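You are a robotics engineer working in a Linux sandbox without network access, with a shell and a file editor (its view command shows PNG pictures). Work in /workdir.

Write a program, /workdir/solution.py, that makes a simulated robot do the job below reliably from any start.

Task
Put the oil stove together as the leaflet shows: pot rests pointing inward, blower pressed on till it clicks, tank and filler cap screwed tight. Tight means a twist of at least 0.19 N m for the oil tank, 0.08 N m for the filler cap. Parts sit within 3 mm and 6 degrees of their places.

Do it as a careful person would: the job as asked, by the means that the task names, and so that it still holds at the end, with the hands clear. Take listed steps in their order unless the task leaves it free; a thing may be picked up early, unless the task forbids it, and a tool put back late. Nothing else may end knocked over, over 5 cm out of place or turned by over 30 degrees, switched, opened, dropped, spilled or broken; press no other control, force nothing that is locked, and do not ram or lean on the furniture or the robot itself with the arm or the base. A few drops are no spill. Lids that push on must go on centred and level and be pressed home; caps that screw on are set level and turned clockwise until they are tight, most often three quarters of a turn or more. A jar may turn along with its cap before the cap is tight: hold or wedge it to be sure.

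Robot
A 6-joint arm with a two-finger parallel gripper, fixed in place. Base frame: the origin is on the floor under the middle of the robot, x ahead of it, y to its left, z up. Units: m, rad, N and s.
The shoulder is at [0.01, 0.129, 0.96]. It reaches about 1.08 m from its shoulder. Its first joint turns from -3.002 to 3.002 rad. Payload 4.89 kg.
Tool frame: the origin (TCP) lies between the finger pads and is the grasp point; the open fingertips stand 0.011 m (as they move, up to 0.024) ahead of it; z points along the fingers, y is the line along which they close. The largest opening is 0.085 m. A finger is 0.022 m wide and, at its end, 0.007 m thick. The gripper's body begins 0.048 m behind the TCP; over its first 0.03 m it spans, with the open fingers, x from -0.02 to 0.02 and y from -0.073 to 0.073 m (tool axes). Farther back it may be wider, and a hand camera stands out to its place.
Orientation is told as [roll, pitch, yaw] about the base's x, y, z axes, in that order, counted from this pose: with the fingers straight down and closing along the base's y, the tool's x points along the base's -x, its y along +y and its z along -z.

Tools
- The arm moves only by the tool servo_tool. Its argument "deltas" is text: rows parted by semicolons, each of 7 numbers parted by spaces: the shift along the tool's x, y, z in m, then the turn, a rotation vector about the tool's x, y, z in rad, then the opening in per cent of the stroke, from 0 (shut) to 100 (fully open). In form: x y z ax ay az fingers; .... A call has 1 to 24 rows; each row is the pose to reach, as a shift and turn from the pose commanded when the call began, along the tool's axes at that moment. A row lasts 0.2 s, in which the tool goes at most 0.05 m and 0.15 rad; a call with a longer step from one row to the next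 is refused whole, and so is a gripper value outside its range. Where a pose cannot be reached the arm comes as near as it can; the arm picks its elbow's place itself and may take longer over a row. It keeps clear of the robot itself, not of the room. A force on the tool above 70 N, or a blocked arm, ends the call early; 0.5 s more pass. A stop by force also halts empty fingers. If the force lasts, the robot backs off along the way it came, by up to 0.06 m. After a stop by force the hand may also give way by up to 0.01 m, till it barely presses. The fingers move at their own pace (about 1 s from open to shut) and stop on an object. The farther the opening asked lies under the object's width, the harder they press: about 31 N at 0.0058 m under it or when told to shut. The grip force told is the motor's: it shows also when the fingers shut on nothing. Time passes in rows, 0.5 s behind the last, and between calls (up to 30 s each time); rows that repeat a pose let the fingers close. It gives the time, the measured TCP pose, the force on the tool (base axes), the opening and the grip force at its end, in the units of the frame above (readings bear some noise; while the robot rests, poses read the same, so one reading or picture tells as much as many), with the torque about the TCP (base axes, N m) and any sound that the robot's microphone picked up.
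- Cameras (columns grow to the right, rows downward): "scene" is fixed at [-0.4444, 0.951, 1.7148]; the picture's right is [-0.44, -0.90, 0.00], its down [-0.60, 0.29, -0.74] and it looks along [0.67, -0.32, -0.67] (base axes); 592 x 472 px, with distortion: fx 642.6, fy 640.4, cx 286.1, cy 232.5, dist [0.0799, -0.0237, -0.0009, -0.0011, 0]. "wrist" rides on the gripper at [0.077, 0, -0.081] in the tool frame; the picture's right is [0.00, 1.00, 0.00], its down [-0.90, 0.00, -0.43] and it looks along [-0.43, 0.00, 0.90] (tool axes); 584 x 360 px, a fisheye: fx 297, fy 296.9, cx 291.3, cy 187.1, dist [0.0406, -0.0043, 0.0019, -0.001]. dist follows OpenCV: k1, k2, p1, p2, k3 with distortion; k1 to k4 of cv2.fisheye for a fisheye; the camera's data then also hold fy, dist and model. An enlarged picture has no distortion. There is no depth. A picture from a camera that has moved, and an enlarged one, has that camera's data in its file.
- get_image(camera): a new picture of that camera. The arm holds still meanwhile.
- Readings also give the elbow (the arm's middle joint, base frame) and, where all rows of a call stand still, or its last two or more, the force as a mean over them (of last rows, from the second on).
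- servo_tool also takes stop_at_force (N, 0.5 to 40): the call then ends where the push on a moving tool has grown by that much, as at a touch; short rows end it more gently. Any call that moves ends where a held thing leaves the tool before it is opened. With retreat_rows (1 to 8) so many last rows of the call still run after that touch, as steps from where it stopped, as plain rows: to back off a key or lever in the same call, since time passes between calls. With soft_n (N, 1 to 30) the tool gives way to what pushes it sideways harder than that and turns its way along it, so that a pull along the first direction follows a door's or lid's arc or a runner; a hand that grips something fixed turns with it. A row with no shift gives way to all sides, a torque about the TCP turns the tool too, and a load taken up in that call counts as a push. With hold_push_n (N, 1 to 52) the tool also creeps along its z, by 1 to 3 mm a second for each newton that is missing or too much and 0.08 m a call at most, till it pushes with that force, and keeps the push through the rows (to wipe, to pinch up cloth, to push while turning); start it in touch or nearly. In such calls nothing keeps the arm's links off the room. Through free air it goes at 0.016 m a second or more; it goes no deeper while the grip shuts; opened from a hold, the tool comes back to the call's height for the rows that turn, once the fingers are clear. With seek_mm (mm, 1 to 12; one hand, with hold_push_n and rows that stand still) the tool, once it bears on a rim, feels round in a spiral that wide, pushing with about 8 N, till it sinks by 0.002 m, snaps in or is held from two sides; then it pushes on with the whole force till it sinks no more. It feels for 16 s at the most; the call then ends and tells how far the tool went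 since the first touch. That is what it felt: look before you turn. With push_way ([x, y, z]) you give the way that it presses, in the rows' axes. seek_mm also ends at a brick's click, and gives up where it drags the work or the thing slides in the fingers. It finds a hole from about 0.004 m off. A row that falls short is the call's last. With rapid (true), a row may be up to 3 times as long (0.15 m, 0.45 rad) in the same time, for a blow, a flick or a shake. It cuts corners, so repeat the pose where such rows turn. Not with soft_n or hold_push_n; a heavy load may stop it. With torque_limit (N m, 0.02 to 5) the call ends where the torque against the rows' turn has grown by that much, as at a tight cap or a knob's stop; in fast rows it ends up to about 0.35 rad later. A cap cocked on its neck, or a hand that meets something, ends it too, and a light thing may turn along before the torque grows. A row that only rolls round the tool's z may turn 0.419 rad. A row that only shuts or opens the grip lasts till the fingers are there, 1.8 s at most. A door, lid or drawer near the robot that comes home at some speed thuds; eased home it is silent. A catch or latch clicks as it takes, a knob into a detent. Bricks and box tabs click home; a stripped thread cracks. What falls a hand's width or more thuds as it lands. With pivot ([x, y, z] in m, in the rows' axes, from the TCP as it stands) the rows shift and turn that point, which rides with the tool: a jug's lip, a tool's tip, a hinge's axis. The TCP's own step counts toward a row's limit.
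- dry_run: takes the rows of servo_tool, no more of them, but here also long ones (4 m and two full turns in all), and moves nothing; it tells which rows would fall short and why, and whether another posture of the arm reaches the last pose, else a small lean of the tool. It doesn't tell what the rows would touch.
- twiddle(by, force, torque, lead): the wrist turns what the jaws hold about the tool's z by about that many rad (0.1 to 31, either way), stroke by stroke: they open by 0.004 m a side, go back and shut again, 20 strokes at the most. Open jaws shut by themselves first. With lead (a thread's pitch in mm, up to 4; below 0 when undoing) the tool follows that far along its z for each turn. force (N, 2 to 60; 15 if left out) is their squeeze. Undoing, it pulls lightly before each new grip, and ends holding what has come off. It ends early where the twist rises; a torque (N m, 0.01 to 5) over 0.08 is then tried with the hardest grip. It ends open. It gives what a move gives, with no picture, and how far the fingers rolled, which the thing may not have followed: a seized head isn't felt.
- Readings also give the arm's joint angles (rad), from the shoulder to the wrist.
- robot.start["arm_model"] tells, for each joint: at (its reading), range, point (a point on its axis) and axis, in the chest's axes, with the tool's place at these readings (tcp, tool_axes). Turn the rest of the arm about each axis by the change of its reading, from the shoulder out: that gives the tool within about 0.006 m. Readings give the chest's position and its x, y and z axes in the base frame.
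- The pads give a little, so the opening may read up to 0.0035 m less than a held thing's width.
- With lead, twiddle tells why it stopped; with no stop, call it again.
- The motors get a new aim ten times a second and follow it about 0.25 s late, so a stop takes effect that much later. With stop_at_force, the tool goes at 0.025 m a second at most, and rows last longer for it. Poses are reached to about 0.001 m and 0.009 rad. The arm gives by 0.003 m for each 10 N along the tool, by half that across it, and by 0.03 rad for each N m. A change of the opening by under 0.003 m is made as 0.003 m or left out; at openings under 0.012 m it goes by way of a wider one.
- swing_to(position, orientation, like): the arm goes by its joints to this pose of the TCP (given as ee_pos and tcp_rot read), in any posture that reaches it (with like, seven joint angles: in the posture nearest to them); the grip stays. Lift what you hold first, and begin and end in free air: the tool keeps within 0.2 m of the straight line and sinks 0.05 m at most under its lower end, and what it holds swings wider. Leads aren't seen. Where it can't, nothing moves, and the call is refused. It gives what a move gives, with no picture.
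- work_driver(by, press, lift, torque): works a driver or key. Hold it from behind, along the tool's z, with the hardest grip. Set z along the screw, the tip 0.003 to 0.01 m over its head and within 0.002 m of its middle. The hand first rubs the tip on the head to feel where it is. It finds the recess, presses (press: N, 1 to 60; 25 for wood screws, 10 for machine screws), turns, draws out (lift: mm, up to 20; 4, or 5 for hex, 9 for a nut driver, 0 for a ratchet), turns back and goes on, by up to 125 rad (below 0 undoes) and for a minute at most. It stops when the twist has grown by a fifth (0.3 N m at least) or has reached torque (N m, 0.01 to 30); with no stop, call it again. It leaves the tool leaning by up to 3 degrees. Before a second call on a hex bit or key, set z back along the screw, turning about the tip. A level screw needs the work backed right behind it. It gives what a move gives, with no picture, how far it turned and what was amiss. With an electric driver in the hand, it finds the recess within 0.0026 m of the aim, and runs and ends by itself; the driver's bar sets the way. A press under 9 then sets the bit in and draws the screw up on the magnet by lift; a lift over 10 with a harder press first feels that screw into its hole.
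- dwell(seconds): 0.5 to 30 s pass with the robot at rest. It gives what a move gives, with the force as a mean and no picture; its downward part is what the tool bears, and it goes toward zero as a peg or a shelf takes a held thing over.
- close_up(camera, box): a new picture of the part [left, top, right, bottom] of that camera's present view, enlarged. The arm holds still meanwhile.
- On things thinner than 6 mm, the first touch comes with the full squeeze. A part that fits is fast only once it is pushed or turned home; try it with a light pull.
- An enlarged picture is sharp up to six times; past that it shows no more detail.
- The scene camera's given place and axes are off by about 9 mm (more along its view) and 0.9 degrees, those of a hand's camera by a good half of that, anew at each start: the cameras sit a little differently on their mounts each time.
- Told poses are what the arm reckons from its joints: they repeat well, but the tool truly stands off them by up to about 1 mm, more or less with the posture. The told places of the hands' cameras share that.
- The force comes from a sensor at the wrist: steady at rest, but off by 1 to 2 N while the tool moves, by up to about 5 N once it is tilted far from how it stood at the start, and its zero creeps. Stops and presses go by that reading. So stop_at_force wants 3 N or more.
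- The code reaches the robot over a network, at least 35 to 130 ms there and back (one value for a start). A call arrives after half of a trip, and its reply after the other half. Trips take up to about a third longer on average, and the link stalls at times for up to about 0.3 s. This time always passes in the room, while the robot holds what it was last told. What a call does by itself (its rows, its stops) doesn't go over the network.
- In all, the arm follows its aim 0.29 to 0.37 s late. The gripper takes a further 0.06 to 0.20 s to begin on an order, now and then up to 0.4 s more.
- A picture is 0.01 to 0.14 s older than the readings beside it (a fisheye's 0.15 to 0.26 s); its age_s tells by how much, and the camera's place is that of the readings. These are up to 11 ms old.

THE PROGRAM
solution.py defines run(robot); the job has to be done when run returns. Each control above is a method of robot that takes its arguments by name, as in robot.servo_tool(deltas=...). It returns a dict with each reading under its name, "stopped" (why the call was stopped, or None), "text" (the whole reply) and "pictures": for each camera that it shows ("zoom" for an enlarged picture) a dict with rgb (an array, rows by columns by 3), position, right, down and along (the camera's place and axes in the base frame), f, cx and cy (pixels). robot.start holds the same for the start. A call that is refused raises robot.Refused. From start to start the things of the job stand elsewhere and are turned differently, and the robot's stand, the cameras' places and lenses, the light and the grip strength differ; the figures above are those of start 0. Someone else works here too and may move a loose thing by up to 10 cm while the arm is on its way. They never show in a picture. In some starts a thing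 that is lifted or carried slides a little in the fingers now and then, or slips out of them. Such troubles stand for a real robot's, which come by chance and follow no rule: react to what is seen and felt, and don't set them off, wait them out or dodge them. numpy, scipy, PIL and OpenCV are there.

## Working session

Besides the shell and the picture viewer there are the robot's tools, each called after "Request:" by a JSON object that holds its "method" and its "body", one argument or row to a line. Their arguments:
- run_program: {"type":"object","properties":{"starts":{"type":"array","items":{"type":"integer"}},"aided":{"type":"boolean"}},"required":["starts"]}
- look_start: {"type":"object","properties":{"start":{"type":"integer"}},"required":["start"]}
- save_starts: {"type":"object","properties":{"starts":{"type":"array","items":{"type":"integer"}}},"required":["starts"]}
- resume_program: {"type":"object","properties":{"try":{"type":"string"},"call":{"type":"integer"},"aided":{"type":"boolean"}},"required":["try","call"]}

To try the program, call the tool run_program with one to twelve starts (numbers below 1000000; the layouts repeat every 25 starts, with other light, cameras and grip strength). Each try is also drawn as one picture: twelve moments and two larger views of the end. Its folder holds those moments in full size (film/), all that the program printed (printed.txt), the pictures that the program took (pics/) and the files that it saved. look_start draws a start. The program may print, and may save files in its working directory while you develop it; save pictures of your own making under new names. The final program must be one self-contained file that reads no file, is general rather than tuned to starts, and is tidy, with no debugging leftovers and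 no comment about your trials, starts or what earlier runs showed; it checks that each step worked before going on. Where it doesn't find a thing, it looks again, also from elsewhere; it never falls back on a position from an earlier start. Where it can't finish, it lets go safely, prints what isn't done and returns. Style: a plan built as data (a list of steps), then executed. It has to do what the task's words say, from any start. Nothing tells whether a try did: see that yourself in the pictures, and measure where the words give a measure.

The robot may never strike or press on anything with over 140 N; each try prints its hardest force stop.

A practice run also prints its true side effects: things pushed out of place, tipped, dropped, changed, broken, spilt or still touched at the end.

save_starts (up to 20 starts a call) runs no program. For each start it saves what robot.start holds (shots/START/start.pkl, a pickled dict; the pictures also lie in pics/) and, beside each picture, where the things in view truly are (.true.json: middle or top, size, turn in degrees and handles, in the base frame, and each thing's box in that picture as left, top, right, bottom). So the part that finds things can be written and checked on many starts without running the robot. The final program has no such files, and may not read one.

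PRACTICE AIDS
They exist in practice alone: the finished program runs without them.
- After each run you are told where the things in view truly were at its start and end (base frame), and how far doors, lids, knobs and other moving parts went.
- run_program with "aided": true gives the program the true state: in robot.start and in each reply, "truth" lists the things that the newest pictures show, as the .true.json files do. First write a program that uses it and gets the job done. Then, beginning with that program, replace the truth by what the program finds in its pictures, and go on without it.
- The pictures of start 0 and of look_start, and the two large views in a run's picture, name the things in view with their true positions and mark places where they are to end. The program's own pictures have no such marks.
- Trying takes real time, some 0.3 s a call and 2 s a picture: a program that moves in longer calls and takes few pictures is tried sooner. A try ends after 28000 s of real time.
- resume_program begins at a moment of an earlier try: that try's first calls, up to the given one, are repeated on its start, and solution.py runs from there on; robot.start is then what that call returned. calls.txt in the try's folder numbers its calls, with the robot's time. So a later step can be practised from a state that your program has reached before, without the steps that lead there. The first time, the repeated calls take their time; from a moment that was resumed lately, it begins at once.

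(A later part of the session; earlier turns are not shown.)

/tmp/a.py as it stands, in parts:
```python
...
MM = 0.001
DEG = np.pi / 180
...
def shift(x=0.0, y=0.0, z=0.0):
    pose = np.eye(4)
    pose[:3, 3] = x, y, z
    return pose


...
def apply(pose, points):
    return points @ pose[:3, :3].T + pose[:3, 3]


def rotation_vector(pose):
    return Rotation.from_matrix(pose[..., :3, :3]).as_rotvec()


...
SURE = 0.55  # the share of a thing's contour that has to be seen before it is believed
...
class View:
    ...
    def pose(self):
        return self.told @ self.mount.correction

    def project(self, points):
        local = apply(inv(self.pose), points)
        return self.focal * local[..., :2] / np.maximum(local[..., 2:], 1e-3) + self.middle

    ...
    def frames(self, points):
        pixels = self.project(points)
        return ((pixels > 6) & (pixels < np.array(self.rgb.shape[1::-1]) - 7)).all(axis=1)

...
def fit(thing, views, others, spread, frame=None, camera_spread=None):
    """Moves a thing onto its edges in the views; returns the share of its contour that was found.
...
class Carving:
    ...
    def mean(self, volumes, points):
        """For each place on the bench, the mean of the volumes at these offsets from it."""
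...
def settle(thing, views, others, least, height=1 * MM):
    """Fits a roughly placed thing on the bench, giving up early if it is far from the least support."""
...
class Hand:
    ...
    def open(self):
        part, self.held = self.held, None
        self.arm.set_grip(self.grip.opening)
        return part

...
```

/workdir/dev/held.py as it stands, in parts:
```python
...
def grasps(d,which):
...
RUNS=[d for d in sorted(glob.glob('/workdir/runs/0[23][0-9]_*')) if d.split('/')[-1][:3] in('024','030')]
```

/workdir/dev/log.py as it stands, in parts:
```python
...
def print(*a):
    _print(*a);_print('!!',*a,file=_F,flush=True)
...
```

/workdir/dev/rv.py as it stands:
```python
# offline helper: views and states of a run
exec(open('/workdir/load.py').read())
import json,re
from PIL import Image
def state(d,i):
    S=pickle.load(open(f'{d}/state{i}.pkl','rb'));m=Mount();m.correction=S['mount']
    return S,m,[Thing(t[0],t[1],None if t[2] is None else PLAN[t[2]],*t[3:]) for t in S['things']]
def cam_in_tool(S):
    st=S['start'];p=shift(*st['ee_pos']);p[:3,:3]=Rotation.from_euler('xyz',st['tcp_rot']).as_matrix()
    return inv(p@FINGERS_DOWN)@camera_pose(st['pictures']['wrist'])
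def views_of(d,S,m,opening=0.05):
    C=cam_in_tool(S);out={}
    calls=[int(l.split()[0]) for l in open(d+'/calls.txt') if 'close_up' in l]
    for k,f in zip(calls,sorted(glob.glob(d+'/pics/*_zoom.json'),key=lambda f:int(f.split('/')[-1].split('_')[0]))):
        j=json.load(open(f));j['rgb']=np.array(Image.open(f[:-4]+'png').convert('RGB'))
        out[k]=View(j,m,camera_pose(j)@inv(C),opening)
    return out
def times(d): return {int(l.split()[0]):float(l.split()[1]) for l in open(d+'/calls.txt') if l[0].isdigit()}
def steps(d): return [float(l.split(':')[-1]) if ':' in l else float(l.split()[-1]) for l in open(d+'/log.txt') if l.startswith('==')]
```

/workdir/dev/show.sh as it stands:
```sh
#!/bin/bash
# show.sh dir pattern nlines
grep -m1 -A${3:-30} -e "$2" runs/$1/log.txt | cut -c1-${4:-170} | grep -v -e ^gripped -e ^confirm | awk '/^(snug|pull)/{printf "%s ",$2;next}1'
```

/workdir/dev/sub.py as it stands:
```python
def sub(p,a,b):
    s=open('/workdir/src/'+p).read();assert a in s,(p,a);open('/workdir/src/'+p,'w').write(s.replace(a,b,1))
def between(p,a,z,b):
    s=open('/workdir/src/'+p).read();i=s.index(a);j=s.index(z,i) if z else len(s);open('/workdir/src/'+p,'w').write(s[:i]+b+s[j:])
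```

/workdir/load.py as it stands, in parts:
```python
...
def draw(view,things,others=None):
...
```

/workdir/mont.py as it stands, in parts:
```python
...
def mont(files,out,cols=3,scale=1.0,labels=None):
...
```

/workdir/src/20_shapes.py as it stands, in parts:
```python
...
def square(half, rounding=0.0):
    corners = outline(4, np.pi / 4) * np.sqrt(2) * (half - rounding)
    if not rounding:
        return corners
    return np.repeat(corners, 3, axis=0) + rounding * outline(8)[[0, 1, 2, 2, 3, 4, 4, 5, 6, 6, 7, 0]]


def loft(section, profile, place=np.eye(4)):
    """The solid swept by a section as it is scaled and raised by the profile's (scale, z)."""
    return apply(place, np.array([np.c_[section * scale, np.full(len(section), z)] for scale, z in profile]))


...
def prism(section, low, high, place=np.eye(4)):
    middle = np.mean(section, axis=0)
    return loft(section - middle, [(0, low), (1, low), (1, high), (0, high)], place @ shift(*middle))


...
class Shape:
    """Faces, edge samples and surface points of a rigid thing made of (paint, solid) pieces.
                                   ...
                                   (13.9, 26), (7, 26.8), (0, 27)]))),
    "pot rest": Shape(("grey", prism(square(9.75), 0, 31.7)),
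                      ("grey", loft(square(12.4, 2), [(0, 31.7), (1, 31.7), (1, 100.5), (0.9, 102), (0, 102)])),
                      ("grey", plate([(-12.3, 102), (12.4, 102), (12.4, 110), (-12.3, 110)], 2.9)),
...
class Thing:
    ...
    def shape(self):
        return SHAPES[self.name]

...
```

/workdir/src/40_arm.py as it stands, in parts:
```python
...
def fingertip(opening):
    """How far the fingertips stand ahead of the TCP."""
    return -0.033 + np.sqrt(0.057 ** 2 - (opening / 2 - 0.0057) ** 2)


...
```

```bash
cd /workdir && PYTHONPATH=dev python3 - <<'E'
from sub import *
sub('20_shapes.py','''Shape(("grey", prism(square(9.75), 0, 31.7)),
                      ("grey", loft(square(12.4, 2), [(0, 31.7), (1, 31.7), (1, 100.5), (0.9, 102), (0, 102)])),''','''Shape(("grey", loft(square(9.75), [(0, 0), (0.77, 0), (1, 2.4), (1, 31.7), (0, 31.7)])),
                      ("grey", loft(square(12.4, 2), [(0, 31.7), (0.96, 31.7), (1, 32.2), (1, 100.5), (0.9, 102),
                                                      (0, 102)])),''')
E
cat > t14.py <<'E'
exec(open('dev/held.py').read())
import sys
ims=[]
for n in sys.argv[1:]:
    R=[]
    for d in RUNS:
      for si,n,src,g,vs in grasps(d,[n]):
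        v=vs[1];pads=v.tool@shift(z=fingertip(g.width)-12*MM);p0=v.tool@inv(g.tool)
        a=Thing(n,p0);s1=fit(a,[v],[],[.4*MM]*3+[.005,.004,.005],pads)
        b=Thing(n,p0);s2=fit(b,[v],[],[2.5*MM,.4*MM,2.5*MM,.005,.05,.005],pads)
        e=inv(pads)@b.pose@inv(p0)@pads;dz=(b.pose[:3,3]-p0[:3,3])@p0[:3,:3]
        print(n,d[-7:],'lean %.0f'%(np.arctan2(g.tool[0,2],-g.tool[2,2])/DEG),'%.2f %.2f'%(s1,s2),(dz/MM).round(1),'%.1f'%(rotation_vector(e)[1]/DEG))
        if len(ims)<12: ims.append(draw(v,[b]))
mont(ims,'v/m.jpg',4,.65)
E
python3 t14.py blower tank
```

```text
blower start27 lean 30 0.98 0.99 [ 0.1 -0.2  0. ] 0.1
blower start37 lean 60 0.93 0.93 [-1.4 -0.6  0.1] -0.1
blower start43 lean 60 0.95 0.95 [-0.8  0.  -0. ] -0.1
blower start44 lean 30 0.99 1.00 [ 0.1 -0.3 -0.8] 0.5
blower start50 lean -50 0.78 0.80 [ 5.7 -0.1  0.5] -4.8
blower start53 lean 40 0.97 0.94 [-1.  -0.7 -0.2] 0.5
blower start61 lean 40 0.99 0.99 [ 0.5  0.2 -2.2] 0.6
blower start63 lean -90 0.77 0.80 [0.  0.4 0.6] -1.1
tank start27 lean 100 0.95 0.95 [-0.1  0.2  0.6] 0.4
tank start43 lean 30 0.93 0.92 [-0.1 -0.3 -0.5] 0.5
tank start44 lean 60 1.00 0.99 [-0.9 -0.  -0.8] 0.6
tank start50 lean 60 0.98 0.98 [-0.1 -0.   0.6] 0.2
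tank start53 lean 30 0.85 0.86 [ 0.6 -0.8 -1.3] 0.0
tank start56 lean 30 1.00 1.00 [-0.4 -0.1 -0.6] 0.2
tank start61 lean 40 0.99 0.98 [-0.1  0.1 -0.8] 0.6
tank start63 lean -50 0.95 0.87 [ 1.9 -0.1 -0.6] -1.8
```

View /workdir/v/m.jpg

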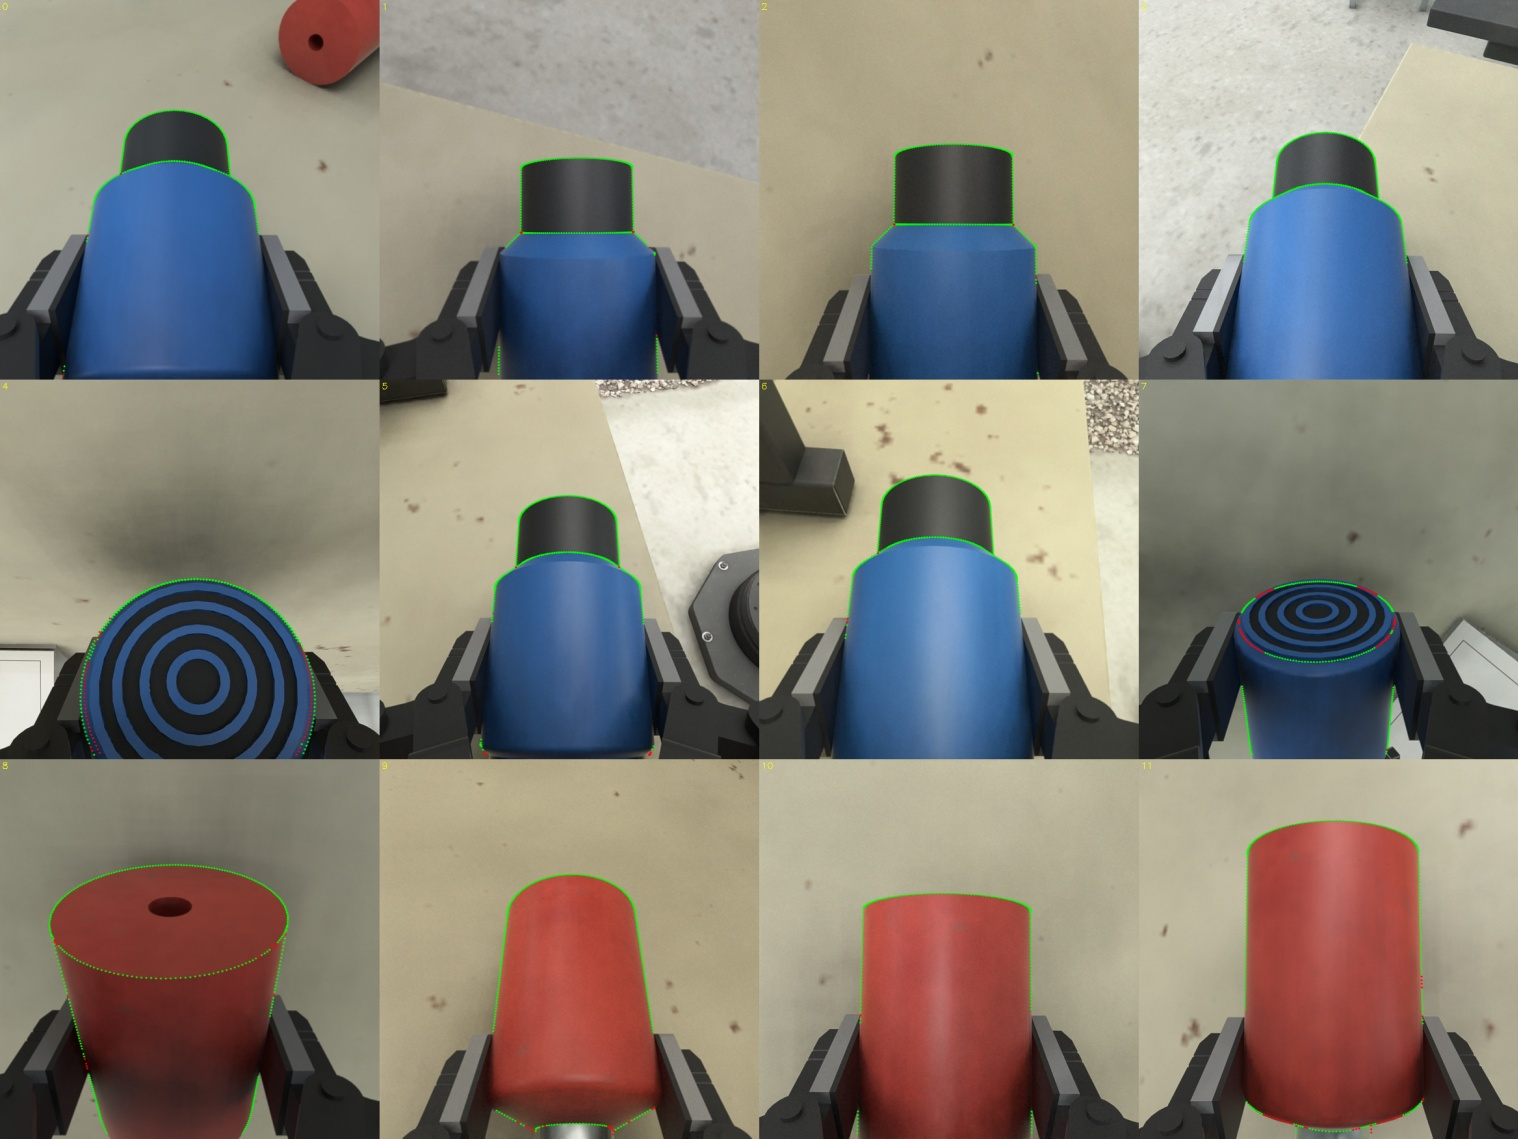

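```bash
cd /workdir && cat > t15.py <<'E'
exec(open('dev/held.py').read())
ims=[]
def unroll(th,v,r,h,inner=False):
    A,Z=np.meshgrid(np.linspace(-np.pi,np.pi,int(2*np.pi*r*4)),np.arange(h,0,-.25))
    e=apply(inv(th.pose),v.pose[:3,3]);A=A+np.arctan2(e[1],e[0])
    p=np.dstack([r*np.cos(A),r*np.sin(A),Z])*MM
    im=cv2.remap(v.rgb[...,::-1].copy(),v.project(apply(th.pose,p)).astype(np.float32),None,cv2.INTER_LINEAR)
    w=im.shape[1];im=im[:,w//4:3*w//4].copy()
    for z in range(0,int(h),10): cv2.putText(im,str(z),(0,int((h-z)*4)),0,.4,(0,255,255))
    return im
for d in RUNS[4:8]:
    S,m,T=state(d,0);V=views_of(d,S,m,.085)
    for n,r,h in (('sleeve',44.8,108),('riser',15,70)):
        th=[t for t in T if t.name==n][0]
        def sc(v):
            e=apply(inv(th.pose),v.pose[:3,3])-[0,0,h*MM/2];ok=v.frames(apply(th.pose,th.shape.corners)).mean()
            return ok**4*np.hypot(*e[:2])/norm(e)**2
        t0=steps(d)[0 if n=='riser' else 2];t=times(d)
        v=max([V[k] for k in V if t[k]<t0+12],key=sc)
        settle(th,[v],[],SURE);im=unroll(th,v,r,h)
        ims.append(np.pad(im,((0,432-im.shape[0]),(0,0),(0,0))))
cv2.imwrite('v/m.jpg',np.vstack([np.hstack(ims[:4]),np.hstack(ims[4:])]))
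E
python3 t15.py
```

```text
(no output)
```

View /workdir/v/m.jpg

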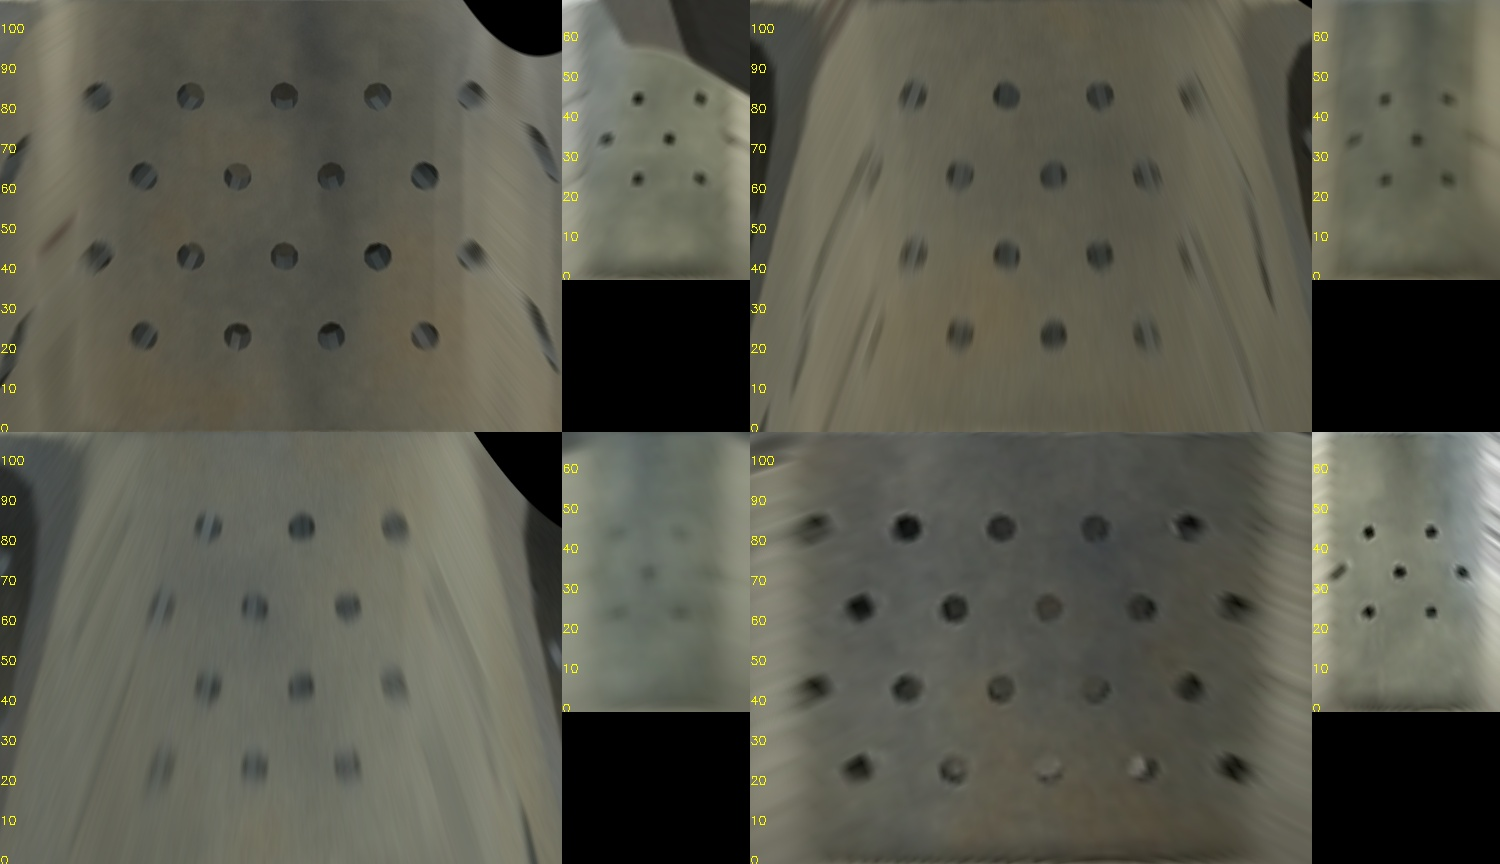

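```bash
cd /workdir && dev/show.sh 030_start63 '== oil tank' 70 200 | grep -v -e ^missing | cut -c1-190; grep 'left the tool' runs/*/trace.txt | cut -c1-60,61-330 | sed 's/stopped in row/ROW/' | cut -c1-250
```

```text
== oil tank screwed onto the valve : 482.4
move False <388.3 785.0 768.2 mm 45.3 -81.5 45.3 deg> <1.1 0.0 56.9 mm -0.0 -130.0 -0.0 deg> <276.5 713.7 740.5 mm 0.0 0.0 135.0 deg>
loose 0.9286 <0.0 -0.2 -0.6 mm -0.1 -0.1 0.0 deg> #56
held [0.968 0.96 0.863 0.849] <-0.1 -0.3 0.4 mm -0.0 0.0 -0.0 deg> #57
lost <388.1 785.6 882.3 mm 45.3 -81.2 44.9 deg> stopped in row 7: the held thing left the tool; the commanded pose is now the measured one 0.0461 heard: snap
!! oil tank screwed onto the valve: the tank slipped out of the fingers
found tank <468.6 839.2 768.2 mm 94.1 49.1 -94.1 deg>
move False <468.6 839.2 768.2 mm 43.0 -82.4 42.9 deg> <10.8 0.0 34.2 mm -0.0 -120.0 -0.0 deg> <276.5 713.7 740.5 mm 0.0 0.0 -60.0 deg>
loose 0.9511 <0.2 -0.3 0.2 mm -0.1 -0.1 -0.0 deg> #59
held [0.929 0.929 0.929 0.929] <-0.8 -0.1 -0.2 mm -0.0 -0.2 -0.1 deg> #60
lost <357.4 764.8 849.3 mm 24.8 -35.6 -37.3 deg> stopped in row 4: the held thing left the tool; the commanded pose is now the measured one 0.0461 heard: snap
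!! oil tank screwed onto the valve: the tank slipped out of the fingers
found tank <137.9 924.6 768.7 mm 59.8 74.9 -59.7 deg>
move True <137.9 924.6 768.7 mm 59.8 74.9 -59.7 deg> <-6.2 0.0 74.8 mm 0.0 150.0 0.0 deg> <672.8 452.8 835.6 mm -0.1 -0.1 164.0 deg>
loose 0.8824 <-0.0 0.2 -0.3 mm -0.1 0.0 0.0 deg> #62
held [0.86 0.856 0.856 0.856] <-0.3 0.1 0.5 mm 0.1 -0.3 0.0 deg> #63
held [0.804 0.805 0.802 0.801] <0.6 -0.2 1.0 mm -0.2 0.1 0.1 deg> #64
carrier 0.258 149 <0.2 1.0 -0.0 mm 0.0 0.0 0.1 deg> #65
held [0.815 0.811 0.81 0.803] <-0.3 0.0 0.2 mm 0.0 -0.0 0.0 deg> #66
carrier 0.2922 146 <0.3 0.9 0.1 mm 0.0 0.0 0.2 deg> #67
inserted <0.1 0.0 8.5 mm -0.2 -0.3 -0.0 deg> [0.3 1.3 -2.4]
held [0.811 0.811 0.811 0.811] <0.2 -0.3 -0.0 mm 0.0 0.1 0.0 deg> #68
pushed <-0.4 -0.3 8.2 mm -0.3 -0.2 -0.1 deg> [-1.14 0.76 7.28] 
held [0.799 0.793 0.799 0.798] <-0.1 0.0 0.2 mm 0.0 -0.0 0.0 deg> #69
carrier 0.2139 147 <0.0 1.4 -0.1 mm 0.0 0.0 0.1 deg> #70
!! oil tank screwed onto the valve: the base is not where it was
put down 0.0006299 [1.2 0.3 -1.3]
move True <137.9 924.6 768.7 mm 59.8 74.9 -59.7 deg> <-6.2 0.0 74.8 mm 0.0 150.0 0.0 deg> <672.8 452.8 835.6 mm -0.1 -0.1 164.0 deg>
loose 0.8667 <-0.0 -1.4 0.6 mm 0.2 0.0 0.0 deg> #72
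held [0.861 0.86 0.861 0.859] <0.2 -0.7 -0.6 mm 0.3 0.3 -0.1 deg> #73
held [0.84 0.787 0.78 0.786] <0.3 -0.1 -0.2 mm 0.0 0.1 -0.0 deg> #74
carrier 0.2342 150 <-0.2 0.5 -0.0 mm -0.0 -0.0 0.0 deg> #75
!! oil tank screwed onto the valve: the base is not where it was
lost <275.6 912.5 1015.0 mm 51.2 48.0 -20.0 deg> stopped in row 11: the held thing left the tool; the commanded pose is now the measured one 0.0461 heard: snapheard: thud
!! oil tank screwed onto the valve: the tank slipped out of the fingers
found tank <622.8 954.8 768.4 mm -12.1 89.4 12.1 deg>
!! oil tank screwed onto the valve: the arm cannot get at the tank
!! oil tank screwed onto the valve: the arm cannot get at the tank
!! oil tank screwed onto the valve: the arm cannot get at the tank
!! Not done: oil tank screwed onto the valve; filler cap screwed onto the tank
runs/030_start54/trace.txt:: 251.2 travel line_up 39  <156.9 713.2 991.1 mm -106.8 144.8 -0.1 deg> err [-401 209 60.8] 41.7deg [-0.7 0 0.2] [-0.04 -0.1 -0.02] 0.0 heard: thud | ROW 9: the held thing left the tool; the commanded pose is now the measur
runs/030_start61/trace.txt:: 530.2 travel relocate 38  <363.7 641.0 849.1 mm -90.3 107.2 14.8 deg> err [-4.35 -0.703 27.2] 21.3deg [0.8 -0.1 -0.1] [0.03 0.09 0.05] 0.0455 ROW 5: the held thing left the tool; the commanded pose is now the measured one
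runs/030_start63/trace.txt:: 501.7 travel relocate 34  <357.5 737.2 883.6 mm -69.2 125.4 25.6 deg> err [82 22.9 60.8] 112.9deg [1.5 -0.1 0.7] [0.01 0.19 0.09] 0.0461 ROW 7: the held thing left the tool; the commanded pose is now the measured one
runs/030_start63/trace.txt:: 552.7 travel relocate 45  <341.7 751.8 878.9 mm -26.9 -146.9 -54.2 deg> err [59.7 47.1 79] 47.1deg [1.4 0.1 1.2] [-0.03 0.12 0.14] 0.0461 ROW 4: the held thing left the tool; the commanded pose is now the measured one
runs/030_start63/trace.txt:: 745.6 travel let_go 85  <308.7 852.5 1045.7 mm -43.6 -143.1 -59.0 deg> err [154 0.818 246] 47.2deg [1.3 -0.2 1.1] [-0.01 0.11 0.14] 0.0461 heard: thud | ROW 11: the held thing left the tool; the commanded pose is now the 
```

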